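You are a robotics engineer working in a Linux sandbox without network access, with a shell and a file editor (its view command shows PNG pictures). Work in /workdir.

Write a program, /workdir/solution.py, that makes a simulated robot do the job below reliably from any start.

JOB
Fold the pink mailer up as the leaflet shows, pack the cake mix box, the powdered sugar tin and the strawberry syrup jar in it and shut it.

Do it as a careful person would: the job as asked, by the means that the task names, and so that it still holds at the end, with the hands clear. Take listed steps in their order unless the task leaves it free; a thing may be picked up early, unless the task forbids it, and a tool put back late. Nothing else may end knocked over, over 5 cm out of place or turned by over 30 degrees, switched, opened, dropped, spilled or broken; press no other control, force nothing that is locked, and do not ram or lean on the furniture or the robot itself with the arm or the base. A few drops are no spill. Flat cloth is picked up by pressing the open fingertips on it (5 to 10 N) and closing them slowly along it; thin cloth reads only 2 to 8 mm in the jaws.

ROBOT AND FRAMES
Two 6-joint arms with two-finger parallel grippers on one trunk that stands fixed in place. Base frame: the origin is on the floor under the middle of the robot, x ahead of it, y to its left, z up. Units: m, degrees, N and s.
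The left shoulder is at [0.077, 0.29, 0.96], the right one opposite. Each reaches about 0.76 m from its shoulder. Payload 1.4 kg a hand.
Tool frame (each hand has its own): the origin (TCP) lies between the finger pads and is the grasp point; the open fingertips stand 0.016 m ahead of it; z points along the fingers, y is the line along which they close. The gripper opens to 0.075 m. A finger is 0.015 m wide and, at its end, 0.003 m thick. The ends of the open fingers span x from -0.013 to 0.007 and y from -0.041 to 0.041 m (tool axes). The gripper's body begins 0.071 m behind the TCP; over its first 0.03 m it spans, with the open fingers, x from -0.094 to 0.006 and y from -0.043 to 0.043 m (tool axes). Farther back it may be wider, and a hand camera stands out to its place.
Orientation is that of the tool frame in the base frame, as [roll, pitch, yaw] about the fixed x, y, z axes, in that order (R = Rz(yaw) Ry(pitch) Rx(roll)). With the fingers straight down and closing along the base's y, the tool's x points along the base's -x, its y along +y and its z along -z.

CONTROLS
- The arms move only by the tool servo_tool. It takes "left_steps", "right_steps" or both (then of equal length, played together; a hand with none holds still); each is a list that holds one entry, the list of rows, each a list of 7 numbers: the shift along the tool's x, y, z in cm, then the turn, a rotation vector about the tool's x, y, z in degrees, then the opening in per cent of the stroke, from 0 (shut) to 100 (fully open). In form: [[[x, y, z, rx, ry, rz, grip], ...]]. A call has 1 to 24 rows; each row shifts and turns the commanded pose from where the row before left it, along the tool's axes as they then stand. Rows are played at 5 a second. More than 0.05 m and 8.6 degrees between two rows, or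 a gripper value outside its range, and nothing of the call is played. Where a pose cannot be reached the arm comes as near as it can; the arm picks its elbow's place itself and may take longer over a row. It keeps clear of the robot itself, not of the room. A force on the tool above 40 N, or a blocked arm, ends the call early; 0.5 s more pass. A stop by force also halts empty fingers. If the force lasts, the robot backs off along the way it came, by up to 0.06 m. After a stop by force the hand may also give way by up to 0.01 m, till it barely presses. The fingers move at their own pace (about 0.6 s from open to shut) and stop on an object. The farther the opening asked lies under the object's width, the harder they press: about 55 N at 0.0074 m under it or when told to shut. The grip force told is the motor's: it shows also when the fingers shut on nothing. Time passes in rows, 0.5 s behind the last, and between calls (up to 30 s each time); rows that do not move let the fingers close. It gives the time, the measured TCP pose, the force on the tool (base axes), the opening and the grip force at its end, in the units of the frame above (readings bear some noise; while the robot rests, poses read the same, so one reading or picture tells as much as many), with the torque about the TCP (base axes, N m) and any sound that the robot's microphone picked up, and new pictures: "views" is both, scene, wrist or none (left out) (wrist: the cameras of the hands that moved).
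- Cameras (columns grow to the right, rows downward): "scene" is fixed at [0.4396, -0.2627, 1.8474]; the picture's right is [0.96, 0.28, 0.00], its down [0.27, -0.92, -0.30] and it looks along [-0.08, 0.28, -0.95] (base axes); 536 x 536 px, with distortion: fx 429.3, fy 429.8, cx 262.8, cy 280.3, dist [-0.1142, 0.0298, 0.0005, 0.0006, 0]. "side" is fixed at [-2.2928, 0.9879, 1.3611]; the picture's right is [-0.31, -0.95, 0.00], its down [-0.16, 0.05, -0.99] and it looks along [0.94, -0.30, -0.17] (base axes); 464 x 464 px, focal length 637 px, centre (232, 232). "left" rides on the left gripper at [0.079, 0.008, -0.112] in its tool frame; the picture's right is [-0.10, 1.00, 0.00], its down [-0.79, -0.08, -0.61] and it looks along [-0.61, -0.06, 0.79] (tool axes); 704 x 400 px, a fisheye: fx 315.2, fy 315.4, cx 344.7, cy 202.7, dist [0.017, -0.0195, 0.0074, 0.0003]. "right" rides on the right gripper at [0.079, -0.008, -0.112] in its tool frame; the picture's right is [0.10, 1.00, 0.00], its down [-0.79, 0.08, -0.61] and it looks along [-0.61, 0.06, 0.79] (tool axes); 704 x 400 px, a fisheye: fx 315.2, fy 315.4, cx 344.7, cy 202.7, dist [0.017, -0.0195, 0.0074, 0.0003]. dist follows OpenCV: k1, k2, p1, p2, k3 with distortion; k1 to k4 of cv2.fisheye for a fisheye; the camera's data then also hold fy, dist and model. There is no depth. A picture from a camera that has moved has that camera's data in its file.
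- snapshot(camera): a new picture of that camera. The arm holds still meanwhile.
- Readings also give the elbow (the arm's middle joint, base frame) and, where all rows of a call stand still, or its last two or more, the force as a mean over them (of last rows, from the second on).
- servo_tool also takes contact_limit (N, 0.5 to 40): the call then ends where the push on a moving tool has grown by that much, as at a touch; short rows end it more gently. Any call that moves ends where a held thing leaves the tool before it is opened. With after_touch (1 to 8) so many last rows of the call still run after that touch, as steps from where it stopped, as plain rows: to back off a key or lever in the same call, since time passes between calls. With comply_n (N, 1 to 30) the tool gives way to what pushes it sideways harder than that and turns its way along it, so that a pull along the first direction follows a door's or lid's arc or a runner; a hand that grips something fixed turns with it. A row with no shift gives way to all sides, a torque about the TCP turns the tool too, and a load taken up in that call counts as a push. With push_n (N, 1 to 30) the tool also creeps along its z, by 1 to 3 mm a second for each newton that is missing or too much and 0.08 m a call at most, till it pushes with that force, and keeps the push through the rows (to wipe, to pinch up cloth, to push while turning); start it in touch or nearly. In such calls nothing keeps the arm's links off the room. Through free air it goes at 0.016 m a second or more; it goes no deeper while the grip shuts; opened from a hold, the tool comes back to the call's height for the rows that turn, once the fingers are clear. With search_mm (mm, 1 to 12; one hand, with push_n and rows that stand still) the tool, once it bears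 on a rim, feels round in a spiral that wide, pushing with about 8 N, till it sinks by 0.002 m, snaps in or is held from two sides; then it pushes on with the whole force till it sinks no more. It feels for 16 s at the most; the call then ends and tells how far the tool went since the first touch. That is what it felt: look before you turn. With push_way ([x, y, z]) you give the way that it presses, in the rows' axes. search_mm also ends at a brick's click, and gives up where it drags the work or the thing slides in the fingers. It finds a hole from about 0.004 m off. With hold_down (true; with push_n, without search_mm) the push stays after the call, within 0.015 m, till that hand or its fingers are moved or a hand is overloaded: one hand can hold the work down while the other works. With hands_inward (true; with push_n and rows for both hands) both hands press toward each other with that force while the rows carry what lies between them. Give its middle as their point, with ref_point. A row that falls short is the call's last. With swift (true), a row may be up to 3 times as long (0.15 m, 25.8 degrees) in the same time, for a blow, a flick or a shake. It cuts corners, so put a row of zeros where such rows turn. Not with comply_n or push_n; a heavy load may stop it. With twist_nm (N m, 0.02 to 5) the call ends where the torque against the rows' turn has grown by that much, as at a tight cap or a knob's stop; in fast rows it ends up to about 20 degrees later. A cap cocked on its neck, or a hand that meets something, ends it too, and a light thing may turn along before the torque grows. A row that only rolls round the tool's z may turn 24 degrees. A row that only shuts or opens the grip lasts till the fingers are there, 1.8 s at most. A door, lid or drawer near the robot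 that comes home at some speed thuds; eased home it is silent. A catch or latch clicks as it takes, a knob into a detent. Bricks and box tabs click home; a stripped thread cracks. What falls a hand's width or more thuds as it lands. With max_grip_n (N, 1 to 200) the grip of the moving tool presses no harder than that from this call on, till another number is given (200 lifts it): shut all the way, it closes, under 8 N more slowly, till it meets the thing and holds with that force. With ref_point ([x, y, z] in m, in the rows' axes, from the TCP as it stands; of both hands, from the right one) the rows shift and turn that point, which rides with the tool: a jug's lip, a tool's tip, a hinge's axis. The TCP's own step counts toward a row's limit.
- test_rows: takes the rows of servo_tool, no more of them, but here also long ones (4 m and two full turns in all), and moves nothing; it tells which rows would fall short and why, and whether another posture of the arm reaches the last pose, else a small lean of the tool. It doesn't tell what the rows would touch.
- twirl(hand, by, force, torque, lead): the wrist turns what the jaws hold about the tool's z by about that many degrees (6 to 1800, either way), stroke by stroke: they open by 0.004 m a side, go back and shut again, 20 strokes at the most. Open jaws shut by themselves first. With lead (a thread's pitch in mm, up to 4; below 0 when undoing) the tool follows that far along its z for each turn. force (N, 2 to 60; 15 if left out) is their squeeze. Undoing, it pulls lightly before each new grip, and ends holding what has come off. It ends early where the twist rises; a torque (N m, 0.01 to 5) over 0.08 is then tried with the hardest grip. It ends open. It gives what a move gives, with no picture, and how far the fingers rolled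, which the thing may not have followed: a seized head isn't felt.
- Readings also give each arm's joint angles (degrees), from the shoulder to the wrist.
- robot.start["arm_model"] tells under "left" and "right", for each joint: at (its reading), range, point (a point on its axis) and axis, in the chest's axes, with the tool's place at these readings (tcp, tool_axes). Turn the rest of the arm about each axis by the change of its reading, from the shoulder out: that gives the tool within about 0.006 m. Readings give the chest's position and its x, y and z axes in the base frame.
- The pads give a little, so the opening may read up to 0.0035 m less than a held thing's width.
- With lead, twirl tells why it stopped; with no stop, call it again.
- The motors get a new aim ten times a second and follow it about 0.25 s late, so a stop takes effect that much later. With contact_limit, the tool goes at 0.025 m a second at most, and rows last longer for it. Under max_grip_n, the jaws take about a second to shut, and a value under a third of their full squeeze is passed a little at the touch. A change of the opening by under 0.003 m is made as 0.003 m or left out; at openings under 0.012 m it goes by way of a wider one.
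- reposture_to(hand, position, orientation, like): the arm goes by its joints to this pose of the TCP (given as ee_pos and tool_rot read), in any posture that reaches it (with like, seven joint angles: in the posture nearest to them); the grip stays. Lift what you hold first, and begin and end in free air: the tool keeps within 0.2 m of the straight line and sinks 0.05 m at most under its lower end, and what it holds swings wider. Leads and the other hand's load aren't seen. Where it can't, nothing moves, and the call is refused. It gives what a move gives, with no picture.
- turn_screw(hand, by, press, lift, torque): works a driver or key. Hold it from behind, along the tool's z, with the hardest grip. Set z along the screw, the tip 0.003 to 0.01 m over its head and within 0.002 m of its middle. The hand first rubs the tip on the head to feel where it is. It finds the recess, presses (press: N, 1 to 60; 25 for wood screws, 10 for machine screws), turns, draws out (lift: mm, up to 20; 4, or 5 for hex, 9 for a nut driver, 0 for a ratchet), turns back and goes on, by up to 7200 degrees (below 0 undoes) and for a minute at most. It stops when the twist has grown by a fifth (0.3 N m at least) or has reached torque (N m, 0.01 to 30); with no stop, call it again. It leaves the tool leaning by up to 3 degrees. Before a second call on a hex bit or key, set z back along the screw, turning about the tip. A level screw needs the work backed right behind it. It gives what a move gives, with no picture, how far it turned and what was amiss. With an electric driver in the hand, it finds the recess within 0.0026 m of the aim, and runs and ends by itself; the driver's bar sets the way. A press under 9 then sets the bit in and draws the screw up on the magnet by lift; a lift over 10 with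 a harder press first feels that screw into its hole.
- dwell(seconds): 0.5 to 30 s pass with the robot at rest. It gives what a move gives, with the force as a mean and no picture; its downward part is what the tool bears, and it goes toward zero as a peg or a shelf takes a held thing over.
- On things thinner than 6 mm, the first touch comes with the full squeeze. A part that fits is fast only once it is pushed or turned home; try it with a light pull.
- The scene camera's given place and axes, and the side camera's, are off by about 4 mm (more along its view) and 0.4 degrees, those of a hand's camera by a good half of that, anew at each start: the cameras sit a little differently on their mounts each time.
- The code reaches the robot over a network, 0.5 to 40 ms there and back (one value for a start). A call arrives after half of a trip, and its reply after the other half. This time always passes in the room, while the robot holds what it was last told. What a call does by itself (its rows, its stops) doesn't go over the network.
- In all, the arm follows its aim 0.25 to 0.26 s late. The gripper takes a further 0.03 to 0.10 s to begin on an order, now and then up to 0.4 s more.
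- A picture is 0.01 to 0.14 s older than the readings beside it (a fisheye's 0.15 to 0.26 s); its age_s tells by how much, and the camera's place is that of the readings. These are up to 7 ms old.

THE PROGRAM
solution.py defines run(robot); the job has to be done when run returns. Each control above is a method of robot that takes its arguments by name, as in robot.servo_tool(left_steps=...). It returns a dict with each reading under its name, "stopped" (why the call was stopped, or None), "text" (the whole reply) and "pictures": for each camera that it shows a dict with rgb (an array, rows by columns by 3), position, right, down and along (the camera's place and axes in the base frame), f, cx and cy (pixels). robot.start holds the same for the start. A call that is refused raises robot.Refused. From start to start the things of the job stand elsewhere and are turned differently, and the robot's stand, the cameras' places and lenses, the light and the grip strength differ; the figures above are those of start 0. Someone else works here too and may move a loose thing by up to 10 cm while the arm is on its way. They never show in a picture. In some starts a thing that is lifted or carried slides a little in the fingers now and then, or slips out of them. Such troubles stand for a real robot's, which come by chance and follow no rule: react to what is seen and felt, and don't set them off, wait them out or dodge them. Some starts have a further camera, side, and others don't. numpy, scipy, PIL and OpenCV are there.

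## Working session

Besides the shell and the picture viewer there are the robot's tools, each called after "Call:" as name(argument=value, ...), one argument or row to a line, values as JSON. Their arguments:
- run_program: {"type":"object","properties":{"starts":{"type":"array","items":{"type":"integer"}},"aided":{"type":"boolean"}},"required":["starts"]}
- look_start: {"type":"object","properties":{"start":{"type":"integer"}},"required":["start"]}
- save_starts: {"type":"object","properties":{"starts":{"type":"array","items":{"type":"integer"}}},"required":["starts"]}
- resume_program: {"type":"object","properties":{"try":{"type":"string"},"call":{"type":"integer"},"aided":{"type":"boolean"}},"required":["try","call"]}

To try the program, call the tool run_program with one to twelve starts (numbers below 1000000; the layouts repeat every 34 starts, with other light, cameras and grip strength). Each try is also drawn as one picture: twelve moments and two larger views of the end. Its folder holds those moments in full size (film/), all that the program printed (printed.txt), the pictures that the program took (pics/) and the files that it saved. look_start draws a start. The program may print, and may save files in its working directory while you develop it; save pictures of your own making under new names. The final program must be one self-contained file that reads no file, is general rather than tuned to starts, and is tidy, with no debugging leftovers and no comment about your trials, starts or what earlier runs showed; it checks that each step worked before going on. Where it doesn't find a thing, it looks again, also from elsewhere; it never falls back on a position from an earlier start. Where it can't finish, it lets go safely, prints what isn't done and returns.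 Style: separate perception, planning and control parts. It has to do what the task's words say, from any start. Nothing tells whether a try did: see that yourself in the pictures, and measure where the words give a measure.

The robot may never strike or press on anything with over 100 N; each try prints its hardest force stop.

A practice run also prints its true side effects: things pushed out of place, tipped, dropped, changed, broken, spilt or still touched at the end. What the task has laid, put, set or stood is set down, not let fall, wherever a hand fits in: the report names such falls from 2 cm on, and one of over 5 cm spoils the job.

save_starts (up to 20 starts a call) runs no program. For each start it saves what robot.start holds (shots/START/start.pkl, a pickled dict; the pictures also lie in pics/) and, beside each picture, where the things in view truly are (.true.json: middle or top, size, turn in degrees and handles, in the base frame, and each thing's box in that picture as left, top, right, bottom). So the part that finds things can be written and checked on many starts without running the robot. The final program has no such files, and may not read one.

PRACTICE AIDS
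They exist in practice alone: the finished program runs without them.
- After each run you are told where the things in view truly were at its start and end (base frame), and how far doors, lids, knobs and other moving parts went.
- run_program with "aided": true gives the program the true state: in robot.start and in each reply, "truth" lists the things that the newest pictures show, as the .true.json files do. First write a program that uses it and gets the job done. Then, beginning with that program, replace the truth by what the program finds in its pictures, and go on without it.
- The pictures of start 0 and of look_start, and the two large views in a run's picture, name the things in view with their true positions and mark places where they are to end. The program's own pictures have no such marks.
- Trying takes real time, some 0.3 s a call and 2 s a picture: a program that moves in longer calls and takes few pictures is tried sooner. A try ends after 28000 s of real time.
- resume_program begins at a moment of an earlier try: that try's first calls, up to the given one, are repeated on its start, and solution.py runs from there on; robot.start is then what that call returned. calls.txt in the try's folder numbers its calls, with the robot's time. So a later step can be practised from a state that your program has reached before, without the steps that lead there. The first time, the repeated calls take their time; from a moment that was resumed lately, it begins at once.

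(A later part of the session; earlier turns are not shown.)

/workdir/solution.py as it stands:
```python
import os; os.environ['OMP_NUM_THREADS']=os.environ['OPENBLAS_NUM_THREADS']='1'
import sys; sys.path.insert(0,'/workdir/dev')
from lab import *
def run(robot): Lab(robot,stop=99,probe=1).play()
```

```bash
cd /workdir; ls; wc -l src/*.py; for d in runs/096_start*; do echo $d; grep -h "done with\|broke off\|REALIGN" $d/log.txt | tail -30 | cut -c1-160; done | head -150
```

```text
dev
keep
pics
runs
shots
solution.py
src
start0
states
tools
v
   115 src/a_geometry.py
   127 src/b_robot.py
   130 src/c_mailer.py
   485 src/d_perception.py
   100 src/e_eyes.py
   277 src/f0_planning.py
   601 src/f1_steps.py
   179 src/g_stands.py
   306 src/i_control.py
   538 src/j_moves.py
   269 src/k_job.py
  3127 total
runs/096_start247
60 s: done with finding the things
REALIGN left True (2,0)
96 s: done with creasing a side, pinch_lift
121 s: done with creasing a side, pinch_lift
224 s: done with raising the front wall, drag, pinch_lift, scoop
280 s: done with folding a back ear in, pinch_lift, scoop
331 s: done with folding a back ear in, pinch_lift, scoop
407 s: done with folding a front ear in, carry, front_ear
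434 s: done with folding a front ear in, front_ear
464 s: done with raising the back wall, crank, tilt_back
515 s: done with rolling a side in, roll
REALIGN left True (1,0)
REALIGN right True (2,1)
606 s: done with rolling a side in, take_over, carry, back_ear, roll
878 s: done with packing the goods, shove, shove, shove, shove, shove, transfer, transfer
919 s: done with packing the goods, transfer
984 s: done with packing the goods, transfer, transfer
1030 s: done with folding a wing, wing
1071 s: done with folding a wing, wing
1161 s: done with shutting the lid, shut
1191 s: done with putting the board back, shove
runs/096_start263
REALIGN left True (0,0)
REALIGN right True (2,1)
53 s: done with finding the things
158 s: done with creasing a side, drag, drag, drag, drag, pinch_lift
REALIGN left True (3,0)
189 s: done with creasing a side, pinch_lift
272 s: done with raising the front wall, pinch_lift, scoop
REALIGN right False (21,3)
362 s: done with folding a back ear in, pinch_lift, shove, carry, scoop
412 s: done with folding a back ear in, pinch_lift, scoop
444 s: done with folding a front ear in, front_ear
471 s: done with folding a front ear in, front_ear
502 s: done with raising the back wall, crank, tilt_back
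552 s: done with rolling a side in, roll
REALIGN left True (2,1)
REALIGN right True (4,1)
650 s: done with rolling a side in, take_over, carry, back_ear, roll
734 s: done with packing the goods, transfer, adjust, adjust
768 s: done with packing the goods, transfer
859 s: transfer broke off: a finger came down on the cake
902 s: done with packing the goods, shove, transfer, transfer, transfer
950 s: done with folding a wing, wing
1023 s: done with folding a wing, carry, wing
1143 s: done with shutting the lid, carry, shut
1172 s: done with putting the board back, shove
runs/096_start272
50 s: done with finding the things
REALIGN left True (3,0)
220 s: done with creasing a side, shove, drag, drag, drag, drag, drag, drag, pinch_lift
246 s: done with creasing a side, pinch_lift
REALIGN right False (15,2)
361 s: done with raising the front wall, drag, pinch_lift, scoop
437 s: done with folding a back ear in, carry, pinch_lift, scoop
487 s: done with folding a back ear in, pinch_lift, scoop
545 s: done with folding a front ear in, carry, front_ear
569 s: done with folding a front ear in, front_ear
603 s: done with raising the back wall, crank, tilt_back
654 s: roll broke off: stopped in row 16 (right hand): the arm was blocked; the commanded pose is now the measured one
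657 s: done with rolling a side in, roll
REALIGN right True (12,4)
REALIGN left True (10,8)
REALIGN left True (3,1)
REALIGN right True (3,1)
759 s: done with rolling a side in, take_over, carry, carry, back_ear, roll
802 s: done with packing the goods, transfer
844 s: done with packing the goods, transfer
882 s: done with packing the goods, transfer
924 s: done with folding a wing, wing
983 s: done with folding a wing, carry, wing
1073 s: done with shutting the lid, shut
1100 s: done with putting the board back, shove
runs/096_start277
50 s: done with finding the things
184 s: done with creasing a side, drag, drag, drag, pinch_lift, pinch_lift
211 s: done with creasing a side, pinch_lift
328 s: done with raising the front wall, drag, drag, pinch_lift, scoop
400 s: done with folding a back ear in, carry, pinch_lift, scoop
450 s: done with folding a back ear in, pinch_lift, scoop
512 s: done with folding a front ear in, carry, front_ear
540 s: done with folding a front ear in, front_ear
573 s: done with raising the back wall, crank, tilt_back
627 s: done with rolling a side in, roll
REALIGN left True (1,0)
REALIGN right True (3,0)
720 s: done with rolling a side in, take_over, carry, back_ear, roll
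775 s: done with packing the goods, transfer
819 s: done with packing the goods, transfer
916 s: done with packing the goods, shove, transfer, transfer
950 s: done with folding a wing, wing
990 s: done with folding a wing, wing
1056 s: done with shutting the lid, shut
1086 s: done with putting the board back, shove
runs/096_start282
46 s: done with finding the things
77 s: done with creasing a side, pinch_lift
105 s: done with creasing a side, pinch_lift
REALIGN left True (2,0)
220 s: done with raising the front wall, drag, drag, pinch_lift, scoop
272 s: done with folding a back ear in, pinch_lift, scoop
322 s: done with folding a back ear in, pinch_lift, scoop
393 s: done with folding a front ear in, carry, carry, front_ear
423 s: done with folding a front ear in, front_ear
452 s: done with raising the back wall, crank, tilt_back
520 s: done with rolling a side in, roll
 -541REALIGN left True (10,7)
REALIGN left True (2,1)
REALIGN right True (8,5)
623 s: done with rolling a side in, take_over, carry, back_ear, roll
669 s: done with packing the goods, transfer
714 s: done with packing the goods, transfer
786 s: done with packing the goods, transfer, transfer
845 s: done with folding a wing, wing
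913 s: done with folding a wing, carry, wing
1004 s: done with shutting the lid, shut
1004 s: done with putting the board back
runs/096_start283
54 s: done with finding the things
82 s: done with creasing a side, pinch_lift
111 s: done with creasing a side, pinch_lift
REALIGN left True (3,1)
REALIGN right False (14,6)
192 s: done with raising the front wall, pinch_lift, scoop
277 s: done with folding a back ear in, carry, pinch_lift, scoop
326 s: done with folding a back ear in, pinch_lift, scoop
359 s: done with folding a front ear in, front_ear
392 s: done with folding a front ear in, front_ear
447 s: done with raising the back wall, carry, crank, tilt_back
495 s: done with rolling a side in, roll
 -486REALIGN left True (4,0)
REALIGN left True (0,0)
REALIGN right True (4,1)
584 s: done with rolling a side in, take_over, carry, back_ear, roll
642 s: done with packing the goods, transfer
648 s: transfer broke off: the tin is no longer in its place
679 s: done with packing the goods, transfer, transfer
714 s: done with packing the goods, transfer
762 s: done with folding a wing, wing
814 s: done with folding a wing, wing
899 s: done with shutting the lid, shut
899 s: done with putting the board back
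runs/096_start284
50 s: done with finding the things
78 s: done with creasing a side, pinch_lift
104 s: done with creasing a side, pinch_lift
235 s: done with raising the front wall, drag, drag, drag, pinch_lift, scoop
342 s: done with folding a back ear in, carry, carry, carry, pinch_lift, scoop
389 s: done with folding a back ear in, pinch_lift, scoop
```

```bash
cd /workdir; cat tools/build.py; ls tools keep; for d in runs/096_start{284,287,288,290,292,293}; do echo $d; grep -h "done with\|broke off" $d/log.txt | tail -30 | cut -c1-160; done
```

```text
import glob,sys
src='\n\n'.join(open(f).read() for f in sorted(glob.glob('/workdir/src/*.py')))
src=''.join(l for l in src.splitlines(True) if not l.rstrip().endswith('# dev'))
compile(src,'solution','exec')
open('/workdir/dev/sol.py','w').write(src)
if len(sys.argv)>1: open('/workdir/solution.py','w').write(src)
keep:
sol_087.py

tools:
__pycache__
blk.py
build.py
cam.py
campose.py
cmap.py
crop.py
dry.py
ed.py
evalblk.py
exp
fitcol.py
fmap.py
fric.py
fshow.py
log
mont.py
packs.py
sum
topall.py
wrench.py
runs/096_start284
50 s: done with finding the things
78 s: done with creasing a side, pinch_lift
104 s: done with creasing a side, pinch_lift
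235 s: done with raising the front wall, drag, drag, drag, pinch_lift, scoop
342 s: done with folding a back ear in, carry, carry, carry, pinch_lift, scoop
389 s: done with folding a back ear in, pinch_lift, scoop
461 s: done with folding a front ear in, carry, front_ear
488 s: done with folding a front ear in, front_ear
519 s: done with raising the back wall, crank, tilt_back
555 s: roll broke off: the side is not between the jaws
603 s: done with rolling a side in, roll, roll
689 s: done with rolling a side in, take_over, carry, back_ear, roll
729 s: done with packing the goods, transfer
765 s: done with packing the goods, transfer
809 s: done with packing the goods, transfer
857 s: done with folding a wing, wing
901 s: done with folding a wing, wing
980 s: done with shutting the lid, shut
980 s: done with putting the board back
runs/096_start287
50 s: done with finding the things
172 s: done with creasing a side, drag, drag, drag, drag, pinch_lift, pinch_lift
205 s: done with creasing a side, pinch_lift
281 s: done with raising the front wall, pinch_lift, scoop
350 s: done with folding a back ear in, carry, pinch_lift, scoop
433 s: done with folding a back ear in, pinch_lift, pinch_lift, scoop
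503 s: done with folding a front ear in, carry, front_ear
534 s: done with folding a front ear in, front_ear
614 s: done with raising the back wall, carry, carry, crank, tilt_back, tilt_back
623 s: roll broke off: stopped in row 4 (left hand): the force on the tool passed its limit at 51 N (the readings are from after the stop); the commanded pose i
688 s: roll broke off: a pose could not be reached
690 s: done with rolling a side in, roll, roll
701 s: take_over broke off: a pose is out of reach
 -751731 s: back_ear broke off: the hands do not reach there
 -754732 s: back_ear broke off: the hands do not reach there
 -757734 s: back_ear broke off: the hands do not reach there
 -760735 s: roll broke off: the hands do not reach there
850 s: done with rolling a side in, take_over, carry, carry, carry, back_ear, back_ear, back_ear, roll, take_over, back_ear, roll
886 s: done with packing the goods, transfer
925 s: done with packing the goods, transfer
995 s: done with packing the goods, transfer, transfer
1050 s: done with folding a wing, wing
1102 s: done with folding a wing, wing
1166 s: done with shutting the lid, shut
1166 s: done with putting the board back
runs/096_start288
47 s: done with finding the things
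74 s: done with creasing a side, pinch_lift
99 s: done with creasing a side, pinch_lift
181 s: done with raising the front wall, pinch_lift, scoop
232 s: done with folding a back ear in, pinch_lift, scoop
281 s: done with folding a back ear in, pinch_lift, scoop
315 s: done with folding a front ear in, front_ear
340 s: done with folding a front ear in, front_ear
398 s: done with raising the back wall, carry, crank, tilt_back
443 s: done with rolling a side in, roll
540 s: done with rolling a side in, take_over, carry, back_ear, roll
590 s: done with packing the goods, transfer
626 s: done with packing the goods, transfer
682 s: done with packing the goods, transfer, transfer
733 s: done with folding a wing, wing
805 s: done with folding a wing, carry, wing
892 s: done with shutting the lid, shut
892 s: done with putting the board back
runs/096_start290
48 s: done with finding the things
76 s: done with creasing a side, pinch_lift
106 s: done with creasing a side, pinch_lift
188 s: done with raising the front wall, pinch_lift, scoop
291 s: done with folding a back ear in, pinch_lift, scoop, carry, scoop
336 s: done with folding a back ear in, pinch_lift, scoop
394 s: done with folding a front ear in, carry, front_ear
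424 s: done with folding a front ear in, front_ear
452 s: done with raising the back wall, crank, tilt_back
520 s: done with rolling a side in, roll
614 s: done with rolling a side in, take_over, carry, back_ear, roll
652 s: done with packing the goods, transfer
687 s: done with packing the goods, transfer
722 s: done with packing the goods, transfer
776 s: done with folding a wing, wing
829 s: done with folding a wing, wing
896 s: done with shutting the lid, shut
896 s: done with putting the board back
runs/096_start292
46 s: done with finding the things
146 s: done with creasing a side, drag, drag, drag, drag, pinch_lift
256 s: done with creasing a side, drag, drag, drag, pinch_lift, pinch_lift
342 s: done with raising the front wall, pinch_lift, scoop
415 s: done with folding a back ear in, carry, pinch_lift, scoop
465 s: done with folding a back ear in, pinch_lift, scoop
518 s: done with folding a front ear in, carry, front_ear
546 s: done with folding a front ear in, front_ear
600 s: done with raising the back wall, carry, crank, tilt_back
646 s: done with rolling a side in, roll
747 s: done with rolling a side in, take_over, carry, back_ear, roll
813 s: done with packing the goods, shove, transfer
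887 s: done with packing the goods, transfer, transfer
933 s: done with packing the goods, transfer
974 s: done with folding a wing, wing
1011 s: done with folding a wing, wing
1078 s: done with shutting the lid, shut
1109 s: done with putting the board back, shove
runs/096_start293
50 s: done with finding the things
127 s: done with creasing a side, drag, drag, drag, pinch_lift
153 s: done with creasing a side, pinch_lift
263 s: done with raising the front wall, pinch_lift, pinch_lift, scoop
335 s: done with folding a back ear in, carry, pinch_lift, scoop
382 s: done with folding a back ear in, pinch_lift, scoop
415 s: done with folding a front ear in, front_ear
442 s: done with folding a front ear in, front_ear
472 s: done with raising the back wall, crank, tilt_back
521 s: done with rolling a side in, roll
602 s: done with rolling a side in, take_over, carry, back_ear, roll
644 s: done with packing the goods, transfer
681 s: done with packing the goods, transfer
689 s: transfer broke off: the jar is no longer in its place
726 s: done with packing the goods, transfer, transfer
782 s: done with folding a wing, wing
828 s: done with folding a wing, wing
905 s: done with shutting the lid, shut
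905 s: done with putting the board back
```

```bash
cd /workdir; cat src/k_job.py
```

```text
# ---------------------------------------------------------------------------------------------
# The job
# ---------------------------------------------------------------------------------------------

# How a side may be left by a roll: the angles of its outer wall, rim and inner wall.
SIDE_STATES = [(90, 78, 100), (52, 33, 78), (48, 20, 48), (38, 5, 27), (3, 0, 19)]
# How the lid and its flap may be left by a try at shutting.
LID_STATES = [(90, 90), (57, 70), (33, 60), (3, 35), (3, 70)]


class Job(Hands):
    """The steps of the job. Each is checked by a look, and tried again if it did not work."""

    def steps(self):
        return ([('finding the things', self.get_bearings)] +
                [('creasing a side', self.fold, ('inner', side)) for side in SIDES] +
                [('raising the front wall', self.fold, 'front')] +
                [(f'folding a {ear} in', self.fold, (ear, side)) for ear in ('back ear', 'front ear') for side in SIDES] +
                [('raising the back wall', self.raise_back)] +
                [('rolling a side in', self.lock_side)] * len(SIDES) +
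                [('packing the goods', self.pack)] * len(GOODS) +
                [('folding a wing', self.fold, ('wing', side)) for side in SIDES] +
                [('shutting the lid', self.close), ('putting the board back', self.put_board_back)])

    def work(self, first=0):
        steps = self.steps()
        for k, (title, step, *args) in list(enumerate(steps))[first:]:
            self.made, self.shunned = [], []
            self.begin(k, step, args)  # dev
            try:
                step(*args)
            except Exception as trouble:
                print(traceback.format_exc()[-600:] if not isinstance(trouble, Trouble) else '', end='')  # dev
                print(f'Stopped: {trouble}. Not done:', ', '.join(dict.fromkeys(name for name, *_ in steps[k:])))
                break
            print(f"{self.rig.reply['t']:.0f} s: done with {title}", *[move.__name__ for move in self.made], sep=', ')
        self.clear_away()

    def clear_away(self):
        self.withdraw(HANDS)
        try:
            self.go({hand: replace(PARKED[hand], width=OPEN) for hand in HANDS})
        except Trouble as trouble:
            print(f'The arms stay where they are: {trouble}')

    def whim_for(self, move):
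        return 0 if move in (self.drag, self.carry) else min(0.12 * self.made.count(move), 0.36)

    def attempt(self, move, *args):
        """Makes a move, in another way if this step has made it before; if it breaks off, the hands withdraw."""
        Option.whim = self.whim_for(move)
        self.made.append(move)
        try:
            return move(*args)
        except Trouble as trouble:
            print(f"{self.rig.reply['t']:.0f} s: {move.__name__} broke off: {trouble}")
            self.shunned += [place_of(self.mailer.pose)] * isinstance(trouble, Barred)
            self.withdraw()
        finally:
            Option.whim = 0
            self.eyes.pushed(6, 2.5, 1)

    def get_bearings(self):
        """Looks round from high up, and then at the blank from many sides, which shows the arms' errors."""
        views = [self.eyes.view(hand, self.rig.robot.start['pictures'][hand]) for hand in HANDS]
        seen = self.eyes.discover(views)
        for toward, pitch in ((0, 15), (45, 20), (-45, 20)):
            R = rz(toward) @ ry(-pitch) @ DOWN
            views += self.look({hand: [Way(frame(R, (310, 220 * side + toward, 990)), OPEN)] for hand, side in zip(HANDS, SIDES)})
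            seen = (seen and self.eyes.follow(views[-2:])) or self.eyes.discover(views[-2:])
        self.survey() if seen else self.sweep_for_blank()
        self.eyes.take_stock(views)
        for swing, pitch, roll, far in ((30, -10, 12, 290), (-35, 15, -15, 270), (-15, -15, 17, 250), (45, 20, -8, 270)):
            views += self.watch(self.mailer.pose[:3, 3], spread=80, swing=swing, pitch=pitch, roll=roll, far=far)
            self.eyes.follow(views[-2:])
        self.eyes.tracker.anchor()
        self.eyes.take_stock(views)
        for target in ((600, -200), (650, 300), (450, -450), (700, 0)):
            if 'board' not in [block.name for block in self.planner.blocks]:
                views += self.watch(np.array([*target, TABLE]), pitch=20, far=420)
                self.eyes.take_stock(views)
        self.view_board(40)
        self.eyes.mark_table()
        self.home = self.planner.block('board').pose

    def sweep_for_blank(self):
        for target in product((330, 480), (0, 200, -200)):
            if self.eyes.discover(self.watch(np.array([*target, TABLE]), far=450)):
                return
        raise Trouble('the mailer is not to be seen')

    def stand(self, stage):
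        """Slides the mailer to where the arms can do a stage of the job, with the board out of its way."""
        target = choose_stand(self.planner, stage, self.shunned)
        if target is None:
            return
        enough = stage_value(self.planner.supposing(mailer=replace(self.mailer, pose=target)), stage, self.planner.floor) - 0.1
        misses = [np.inf] * 2
        for _ in range(8):
            miss = max(np.divide(apart(self.mailer.pose, target), (7, 2.2)))
            if miss < 1 or miss > 0.8 * misses[-2] or (miss < 3.5 and stage_value(self.planner, stage, enough) > enough):
                return
            self.note('stand %s %s %.2f' % (stage, vec(place_of(target)), enough))  # dev
            by = clearing_shift(self.planner, target)
            if by is None:
                misses.append(miss)
                stop = next_stop(self.planner, target)
                by_wall = self.eyes.tracker.locked or (self.made.count(self.carry) < 3 and carry_plan(self.planner.supposing(floor=0.15), stop).options)
                self.attempt(self.carry if by_wall else self.drag, stop)
                self.survey()
            else:
                self.shift_board(by)

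    def shift_board(self, by):
        self.attempt(self.shove, by)
        self.view_board(np.linalg.norm(by))

    def view_board(self, reach):
        """Finds the board and the goods on it anew; gives the names of the goods that are not known."""
        board = self.planner.block('board')
        elsewhere = [b.name for b in self.planner.blocks if b not in riders(self.planner)]
        views, sought = self.locate(board, reach), [good for good in GOODS if good.name not in elsewhere]
        for swing, pitch in ((30, 10), (-30, 25), (None, None)):
            sought = self.eyes.find_goods(sought, views)
            if not sought or swing is None:
                return [good.name for good in sought]
            views = self.glance(board.pose[:3, 3], swing, pitch, 380)

    def put_board_back(self):
        for _ in range(3):
            by = (self.home - self.planner.block('board').pose)[:3, 3]
            if np.linalg.norm(by) > 25:
                self.shift_board(by)

    def fold(self, name):
        """Folds a panel till it is seen to rest far enough up."""
        stage, crush = kind(name), 22
        for _ in range(8):
            angle = self.mailer.angle(name)
            if angle >= LEAST[stage]:
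                return
            if angle < LIFTED and self.made.count(self.pinch_lift) >= 2:
                self.shunned.append(place_of(self.mailer.pose))
            self.stand('box' if stage == 'wing' else stage)
            if stage in ('wing', 'front ear'):
                self.attempt(self.wing if stage == 'wing' else self.front_ear, name[1])
            elif stage == 'inner' or angle < LIFTED:
                self.attempt(self.pinch_lift, name)
            elif stage == 'front':
                self.attempt(self.scoop, name, crush)
                crush = min(crush + 3, 30)
            else:
                self.attempt(self.scoop, name)
            self.survey(name)
        if self.mailer.angle(name) < LEAST[stage] - 3:
            raise Trouble(f'the {stage} does not stay folded')

    def raise_back(self):
        for _ in range(3):
            if not self.planner.keeper:
                self.stand('crank')
                self.attempt(self.crank)
            if self.planner.keeper:
                self.attempt(self.tilt_back, 87)
            self.survey('back')
            if self.planner.keeper and 85 < self.mailer.angle('back') < 89:
                return
        if not self.planner.keeper or not 83 < self.mailer.angle('back') < 91:
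            raise Trouble('the back wall does not stand')

    def lock_side(self):
        """Rolls a side over its two ears till its tabs have clicked into their slots, or it stands all the same."""
        locked = [side for side in SIDES if ('outer', side) in self.eyes.tracker.locked]
        side = -locked[0] if locked else SIDES[HANDS.index(self.planner.keeper)]
        creases, ear, clicks = [(name, side) for name in ('outer', 'rim', 'inner')], ('back ear', side), self.rig.clicks
        for _ in range(6):
            if locked and self.planner.keeper != HANDS[side < 0]:
                self.attempt(self.take_over, -side)
                self.survey(ear)
            if locked:
                self.stand('box')
            rolled = self.mailer.angle(creases[0]) > 80 and sum(map(self.mailer.angle, creases)) > 245
            if rolled and self.made.count(self.reseat) == 2:
                break
            for last in (105, 112, 120):
                if not rolled and self.mailer.angle(ear) < LEAST['back ear']:
                    self.attempt(self.back_ear, side, last)
                    self.survey(ear)
            self.attempt(self.reseat if rolled else self.roll, side)
            if self.rig.clicks - clicks >= 2:
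                break
            self.withdraw()
            views = self.watch(apply(self.mailer.pose, (side * 90, 0, 40)))
            self.eyes.decide(views, [dict(zip(creases, angles)) for angles in SIDE_STATES])
            self.survey()
        else:
            raise Trouble('the tabs of a side do not click in')
        self.eyes.tracker.lock(creases + [('front ear', side), ear] + ['front'] * len(locked))
        if locked:
            self.withdraw(HANDS)
            self.survey()

    def pack(self):
        """Packs the nearest good that is not yet in the box. One that is hard to take is first turned or brought nearer."""
        if not any(block.packed is not None for block in self.planner.blocks):
            self.view_board(30)
        loose = [self.planner.block(good.name) for good in GOODS if self.planner.block(good.name).packed is None]
        good = min(loose, key=lambda g: min(np.linalg.norm(g.pose[:3, 3] - MOUNT[hand]) for hand in HANDS))
        self.locate(good)
        for _ in range(10):
            Option.whim = self.whim_for(self.transfer)
            move, *args = packing_move(self.planner, good, 0.3 - 0.1 * min(self.made.count(self.transfer), 3))
            if move == 'shift':
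                self.shift_board(*args)
            else:
                self.attempt(self.nudge if move == 'turn' else self.transfer, good, *args)
            if self.in_box(good):
                return self.straighten(good)
        raise Trouble(f'the {good.name} could not be packed')

    def straighten(self, good):
        for _ in range(2):
            if misplaced(self.planner, good):
                self.attempt(self.adjust, good)
                if not self.in_box(good):
                    raise Trouble(f'the {good.name} is no longer in the box')

    def in_box(self, good):
        """Looks where a good has got to, and tells whether it is in the box."""
        good.packed = None
        near = np.linalg.norm((good.pose - self.mailer.pose)[:3, 3]) < 130
        if not near or self.eyes.find(good, self.survey(), 18, 15) <= SURE:
            try:
                self.locate(good)
            except Trouble:
                if not self.mailer.holds(good):
                    raise
                print(f'The {good.name} was let go in the box and is seen nowhere else; it is taken to be in there')
        if self.mailer.holds(good):
            good.packed = inverse(self.mailer.pose) @ good.pose
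        return good.packed is not None

    def locate(self, block, reach=30):
        """Finds a thing anew, from other sides and farther round if need be. Gives the views that show it."""
        is_good = block.name in PLACES
        for swing, pitch, far, more in ((0, 20, 300, 0), (0, 15, 380, 100), (30, 25, 400, 130), (-30, 5, 450, 220)):
            views = self.glance(block.pose[:3, 3], swing, pitch, far + block.size[0] / 3)
            if views and self.eyes.find(block, views, reach + more, *((90, 7) if is_good else (30, 0))) > SURE:
                block.pose = self.resting(block.pose) if is_good else block.pose
                return views
        raise Trouble(f'the {block.name} is not to be seen')

    def close(self):
        for _ in range(4):
            self.stand('box')
            self.attempt(self.shut)
            views = self.watch(apply(self.mailer.pose, (0, 0, 70)))
            self.eyes.decide(views, [dict(lid=lid, flap=flap) for lid, flap in LID_STATES])
            if self.mailer.angle('lid') > 76 and self.eyes.follow(views):
                return
            self.survey('lid', 'flap')
            if self.mailer.angle('lid') < 15:
                for side in SIDES:
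                    self.fold(('wing', side))
        raise Trouble('the lid does not stay shut')


def run(robot):
    Job(Rig(robot)).work()
```

```bash
cd /workdir; python3 tools/build.py X; wc solution.py; grep -n "dev\b\|traceback\|note(\|truth\|pickle\|open(\|import \|begin(" solution.py | head -40; python3 -m pyflakes solution.py 2>&1 | head; sed -n 1,40p solution.py; grep -n "#" solution.py | grep -v "# ----" | wc -l; cp solution.py keep/sol_097.py
```

```text
  3112  20258 164798 solution.py
6:import re
7:from copy import copy, deepcopy
8:from dataclasses import dataclass, field, replace
9:from heapq import heappop, heappush
10:from itertools import product
12:import cv2
13:import numpy as np
14:from scipy.spatial import ConvexHull
15:from scipy.spatial.distance import cdist
16:from scipy.spatial.transform import Rotation
2061:    """One arm: its readings, what it was last told, and the errors between readings and truth."""
python3.13: No module named pyflakes
"""Fold the pink mailer as its leaflet shows, pack the three goods in it and shut it.

Parts: geometry, models of robot and mailer, perception, planning, control, the steps of the job.
Lengths are in millimetres and angles in degrees, except for joint angles (radians).
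"""
import re
from copy import copy, deepcopy
from dataclasses import dataclass, field, replace
from heapq import heappop, heappush
from itertools import product

import cv2
import numpy as np
from scipy.spatial import ConvexHull
from scipy.spatial.distance import cdist
from scipy.spatial.transform import Rotation


class Trouble(Exception):
    """A step could not be done as planned."""


# ---------------------------------------------------------------------------------------------
# Geometry
# ---------------------------------------------------------------------------------------------

def cos(a):
    return np.cos(np.radians(a))


def sin(a):
    return np.sin(np.radians(a))


def wrap(a):
    return (a + 180) % 360 - 180


def rx(a):
    c, s = cos(a), sin(a)
63
```

```bash
cd /workdir; cmp solution.py keep/sol_097.py && echo same; ls runs | tail -3
```

```text
same
096_start290
096_start292
096_start293
```

Call:
run_program(
  starts=[298,301,302,303,304,305,306,307,308,309,310,311],
)

```text
start 298: the program ran to its end; ended at 883 s after 845 calls; force stops 0; side effects: none; picture: runs/097_start298/film.png
truly, at the start (base frame, m): pink mailer middle [0.354, 0.222, 0.741], turned -105.0 degrees; cake mix box middle [0.478, -0.144, 0.766], turned -5.0 degrees; pink mailer inside top [0.357, 0.221, 0.743], turned -105.0 degrees; powdered sugar tin middle [0.451, -0.231, 0.766], turned -20.0 degrees; strawberry syrup jar middle [0.47, -0.318, 0.773], turned -8.0 degrees; pink mailer back wall middle [0.453, 0.195, 0.741], turned to -0.0 degrees (shut 90.0, open 0.0); pink mailer right outer wall middle [0.316, 0.082, 0.741], turned to 0.0 degrees (shut 90.0, open 0.0); pink mailer right back ear middle [0.416, 0.065, 0.741],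 turned to 0.0 degrees (shut 90.0, open 0.0); pink mailer front wall middle [0.254, 0.249, 0.741], turned to 0.0 degrees (shut 90.0, open 0.0); pink mailer right wall top middle [0.305, 0.044, 0.741], turned to 0.0 degrees (shut 90.0, open 0.0); pink mailer right front ear middle [0.22, 0.118, 0.741], turned to -0.0 degrees (shut 90.0, open 0.0); pink mailer right inner wall middle [0.295, 0.006, 0.741], turned to 0.0 degrees (shut 90.0, open 0.0); pink mailer lid middle [0.551, 0.168, 0.741], turned to 0.0 degrees (shut 90.0, open 0.0); pink mailer left outer wall middle [0.391, 0.362, 0.741], turned to 0.0 degrees (shut 90.0, open 0.0); pink mailer left back ear middle [0.487, 0.326, 0.741], turned to 0.0 degrees (shut 90.0, open 0.0); pink mailer right lid wing middle [0.519, 0.048, 0.741], turned to 0.0 degrees (shut 90.0, open 0.0)
truly, at the end (base frame, m): pink mailer middle [0.367, 0.127, 0.741], turned -89.0 degrees; cake mix box middle [0.368, 0.158, 0.757], turned 1.0 degrees; pink mailer inside top [0.371, 0.127, 0.743], turned -89.0 degrees; powdered sugar tin middle [0.398, 0.092, 0.757], turned 50.0 degrees; strawberry syrup jar middle [0.336, 0.086, 0.764], turned 101.0 degrees; pink mailer left wall top middle [0.366, 0.232, 0.814], turned to 93.5 degrees (shut 90.0, open 0.0); pink mailer left front ear middle [0.329, 0.232, 0.777], turned to 89.6 degrees (shut 90.0, open 0.0); pink mailer left outer wall middle [0.366, 0.236, 0.778], turned to 89.6 degrees (shut 90.0, open 0.0); pink mailer left lid wing middle [0.366, 0.223, 0.785], turned to 92.0 degrees (shut 90.0, open 0.0); pink mailer left inner wall middle [0.366, 0.229, 0.778], turned to 85.9 degrees (shut 90.0, open 0.0); pink mailer left back ear middle [0.401, 0.233, 0.776], turned to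 89.6 degrees (shut 90.0, open 0.0); pink mailer lid middle [0.368, 0.127, 0.812], turned to 91.0 degrees (shut 90.0, open 0.0); pink mailer front wall middle [0.3, 0.126, 0.778], turned to 89.3 degrees (shut 90.0, open 0.0); pink mailer tuck flap middle [0.303, 0.126, 0.777], turned to 88.7 degrees (shut 90.0, open 0.0); small goods board middle [0.467, -0.229, 0.746], turned -8.0 degrees; pink mailer back wall middle [0.433, 0.128, 0.778], turned to 91.0 degrees (shut 90.0, open 0.0)
truly, parts that move: pink mailer back wall turns from 90 (shut) to 0 (open) degrees: -0 at the start, -0.1 to 91.9 on the way, 91 at the end; pink mailer right outer wall turns from 90 (shut) to 0 (open) degrees: 0 at the start, -0.1 to 90.3 on the way, 89.7 at the end; pink mailer right back ear turns from 90 (shut) to 0 (open) degrees: 0 at the start, 0 to 163 on the way, 89.6 at the end; pink mailer front wall turns from 90 (shut) to 0 (open) degrees: 0 at the start, 0 to 155.7 on the way, 89.3 at the end; pink mailer right wall top turns from 90 (shut) to 0 (open) degrees: 0 at the start, -0.2 to 91.4 on the way, 79.2 at the end; pink mailer right front ear turns from 90 (shut) to 0 (open) degrees: -0 at the start, -44.9 to 171.7 on the way, 89.6 at the end; pink mailer right inner wall turns from 90 (shut) to 0 (open) degrees: 0 at the start, 0 to 109.6 on the way, 100.1 at the end; pink mailer lid turns from 90 (shut) to 0 (open) degrees: 0 at the start, -6 to 91 on the way, 91 at the end
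48 s: done with finding the things
77 s: done with creasing a side, pinch_lift
106 s: done with creasing a side, pinch_lift
188 s: done with raising the front wall, pinch_lift, scoop
266 s: done with folding a back ear in, carry, pinch_lift, scoop
317 s: done with folding a back ear in, pinch_lift, scoop
350 s: done with folding a front ear in, front_ear
383 s: done with folding a front ear in, front_ear
437 s: done with raising the back wall, carry, crank, tilt_back
488 s: done with rolling a side in, roll
576 s: done with rolling a side in, take_over, carry, back_ear, roll
622 s: done with packing the goods, transfer
658 s: done with packing the goods, transfer
694 s: done with packing the goods, transfer
744 s: done with folding a wing, wing
790 s: done with folding a wing, wing
867 s: done with shutting the lid, shut
867 s: done with putting the board back

start 301: the program ran to its end; ended at 948 s after 900 calls; force stops 0; side effects: none; picture: runs/097_start301/film.png
truly, at the start (base frame, m): pink mailer middle [0.373, -0.021, 0.741], turned -95.0 degrees; cake mix box middle [0.547, -0.507, 0.766], turned -116.0 degrees; pink mailer inside top [0.377, -0.021, 0.743], turned -95.0 degrees; powdered sugar tin middle [0.475, -0.45, 0.766], turned -131.0 degrees; strawberry syrup jar middle [0.388, -0.436, 0.773], turned -119.0 degrees; pink mailer front wall middle [0.271, -0.012, 0.741], turned to 0.0 degrees (shut 90.0, open 0.0); pink mailer right front ear middle [0.261, -0.147, 0.741], turned to -0.0 degrees (shut 90.0, open 0.0); pink mailer left front ear middle [0.283, 0.122, 0.741], turned to -0.0 degrees (shut 90.0, open 0.0); pink mailer right outer wall middle [0.361, -0.166, 0.741], turned to 0.0 degrees (shut 90.0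, open 0.0); pink mailer right wall top middle [0.358, -0.205, 0.741], turned to 0.0 degrees (shut 90.0, open 0.0); pink mailer left outer wall middle [0.385, 0.123, 0.741], turned to 0.0 degrees (shut 90.0, open 0.0); pink mailer back wall middle [0.476, -0.03, 0.741], turned to -0.0 degrees (shut 90.0, open 0.0); pink mailer right inner wall middle [0.355, -0.244, 0.741], turned to 0.0 degrees (shut 90.0, open 0.0); pink mailer left wall top middle [0.389, 0.163, 0.741], turned to 0.0 degrees (shut 90.0, open 0.0); pink mailer right back ear middle [0.463, -0.164, 0.741], turned to 0.0 degrees (shut 90.0, open 0.0); pink mailer left back ear middle [0.486, 0.105, 0.741], turned to 0.0 degrees (shut 90.0, open 0.0)
truly, at the end (base frame, m): pink mailer middle [0.385, 0.081, 0.741], turned -90.0 degrees; cake mix box middle [0.387, 0.114, 0.757], turned 1.0 degrees; pink mailer inside top [0.389, 0.081, 0.743], turned -90.0 degrees; powdered sugar tin middle [0.413, 0.055, 0.757], turned -31.0 degrees; strawberry syrup jar middle [0.361, 0.043, 0.764], turned -166.0 degrees; pink mailer left wall top middle [0.385, 0.186, 0.814], turned to 93.7 degrees (shut 90.0, open 0.0); pink mailer left front ear middle [0.348, 0.186, 0.777], turned to 89.6 degrees (shut 90.0, open 0.0); pink mailer left lid wing middle [0.381, 0.177, 0.796], turned to 90.7 degrees (shut 90.0, open 0.0); pink mailer left outer wall middle [0.385, 0.189, 0.778], turned to 89.6 degrees (shut 90.0, open 0.0); pink mailer left inner wall middle [0.385, 0.182, 0.778], turned to 85.8 degrees (shut 90.0, open 0.0); pink mailer left back ear middle [0.421, 0.186, 0.776], turned to 89.6 degrees (shut 90.0, open 0.0); small goods board middle [0.472, -0.466, 0.746], turned -119.0 degrees; pink mailer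 tuck flap middle [0.322, 0.081, 0.799], turned to 97.1 degrees (shut 90.0, open 0.0); pink mailer lid middle [0.386, 0.081, 0.823], turned to 81.4 degrees (shut 90.0, open 0.0); pink mailer front wall middle [0.318, 0.081, 0.778], turned to 89.4 degrees (shut 90.0, open 0.0); dish towel middle [0.581, 0.548, 0.769], its own corners [[0.681, 0.472, 0.741], [0.543, 0.546, 0.741], [0.429, 0.534, 0.747], [0.68, 0.54, 0.786]], 16% lying open
truly, parts that move: pink mailer front wall turns from 90 (shut) to 0 (open) degrees: 0 at the start, 0 to 153.3 on the way, 89.4 at the end; pink mailer right front ear turns from 90 (shut) to 0 (open) degrees: -0 at the start, -39 to 171.8 on the way, 89.6 at the end; pink mailer left front ear turns from 90 (shut) to 0 (open) degrees: -0 at the start, -39 to 172 on the way, 89.6 at the end; pink mailer right outer wall turns from 90 (shut) to 0 (open) degrees: 0 at the start, -0.1 to 90.4 on the way, 89.7 at the end; pink mailer right wall top turns from 90 (shut) to 0 (open) degrees: 0 at the start, -0.2 to 80.3 on the way, 77.9 at the end; pink mailer left outer wall turns from 90 (shut) to 0 (open) degrees: 0 at the start, 0 to 90.4 on the way, 89.6 at the end; pink mailer back wall turns from 90 (shut) to 0 (open) degrees: -0 at the start, -0 to 92 on the way, 91 at the end; pink mailer right inner wall turns from 90 (shut) to 0 (open) degrees: 0 at the start, 0 to 125.8 on the way, 101.4 at the end
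50 s: done with finding the things
78 s: done with creasing a side, pinch_lift
106 s: done with creasing a side, pinch_lift
212 s: done with raising the front wall, drag, pinch_lift, scoop
277 s: done with folding a back ear in, carry, pinch_lift, scoop
330 s: done with folding a back ear in, pinch_lift, scoop
359 s: done with folding a front ear in, front_ear
390 s: done with folding a front ear in, front_ear
446 s: done with raising the back wall, carry, crank, tilt_back
491 s: done with rolling a side in, roll
576 s: done with rolling a side in, take_over, carry, back_ear, roll
610 s: done with packing the goods, transfer
654 s: done with packing the goods, transfer
700 s: transfer broke off: stopped in row 1 (right hand): the held thing left the tool; the commanded pose is now the measured one
736 s: done with packing the goods, transfer, transfer, transfer
792 s: done with folding a wing, wing
845 s: done with folding a wing, wing
931 s: done with shutting the lid, shut
931 s: done with putting the board back

start 302: the program ran to its end; ended at 921 s after 884 calls; force stops 0; side effects: none; picture: runs/097_start302/film.png
truly, at the start (base frame, m): pink mailer middle [0.355, 0.043, 0.741], turned -58.0 degrees; cake mix box middle [0.681, -0.319, 0.766], turned -163.0 degrees; pink mailer inside top [0.358, 0.045, 0.743], turned -58.0 degrees; powdered sugar tin middle [0.673, -0.228, 0.766], turned -178.0 degrees; strawberry syrup jar middle [0.623, -0.155, 0.773], turned -166.0 degrees; pink mailer front wall middle [0.268, -0.011, 0.741], turned to 0.0 degrees (shut 90.0, open 0.0); pink mailer left front ear middle [0.197, 0.104, 0.741], turned to -0.0 degrees (shut 90.0, open 0.0); pink mailer left outer wall middle [0.279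, 0.166, 0.741], turned to 0.0 degrees (shut 90.0, open 0.0); pink mailer left wall top middle [0.257, 0.2, 0.741], turned to 0.0 degrees (shut 90.0, open 0.0); pink mailer right front ear middle [0.34, -0.126, 0.741], turned to -0.0 degrees (shut 90.0, open 0.0); pink mailer left inner wall middle [0.237, 0.233, 0.741], turned to 0.0 degrees (shut 90.0, open 0.0); pink mailer back wall middle [0.443, 0.097, 0.741], turned to -0.0 degrees (shut 90.0, open 0.0); pink mailer left back ear middle [0.37, 0.211, 0.741], turned to 0.0 degrees (shut 90.0, open 0.0); pink mailer right inner wall middle [0.473, -0.148, 0.741], turned to 0.0 degrees (shut 90.0, open 0.0); pink mailer right wall top middle [0.453, -0.114, 0.741], turned to 0.0 degrees (shut 90.0, open 0.0); pink mailer right outer wall middle [0.432, -0.08, 0.741], turned to 0.0 degrees (shut 90.0, open 0.0)
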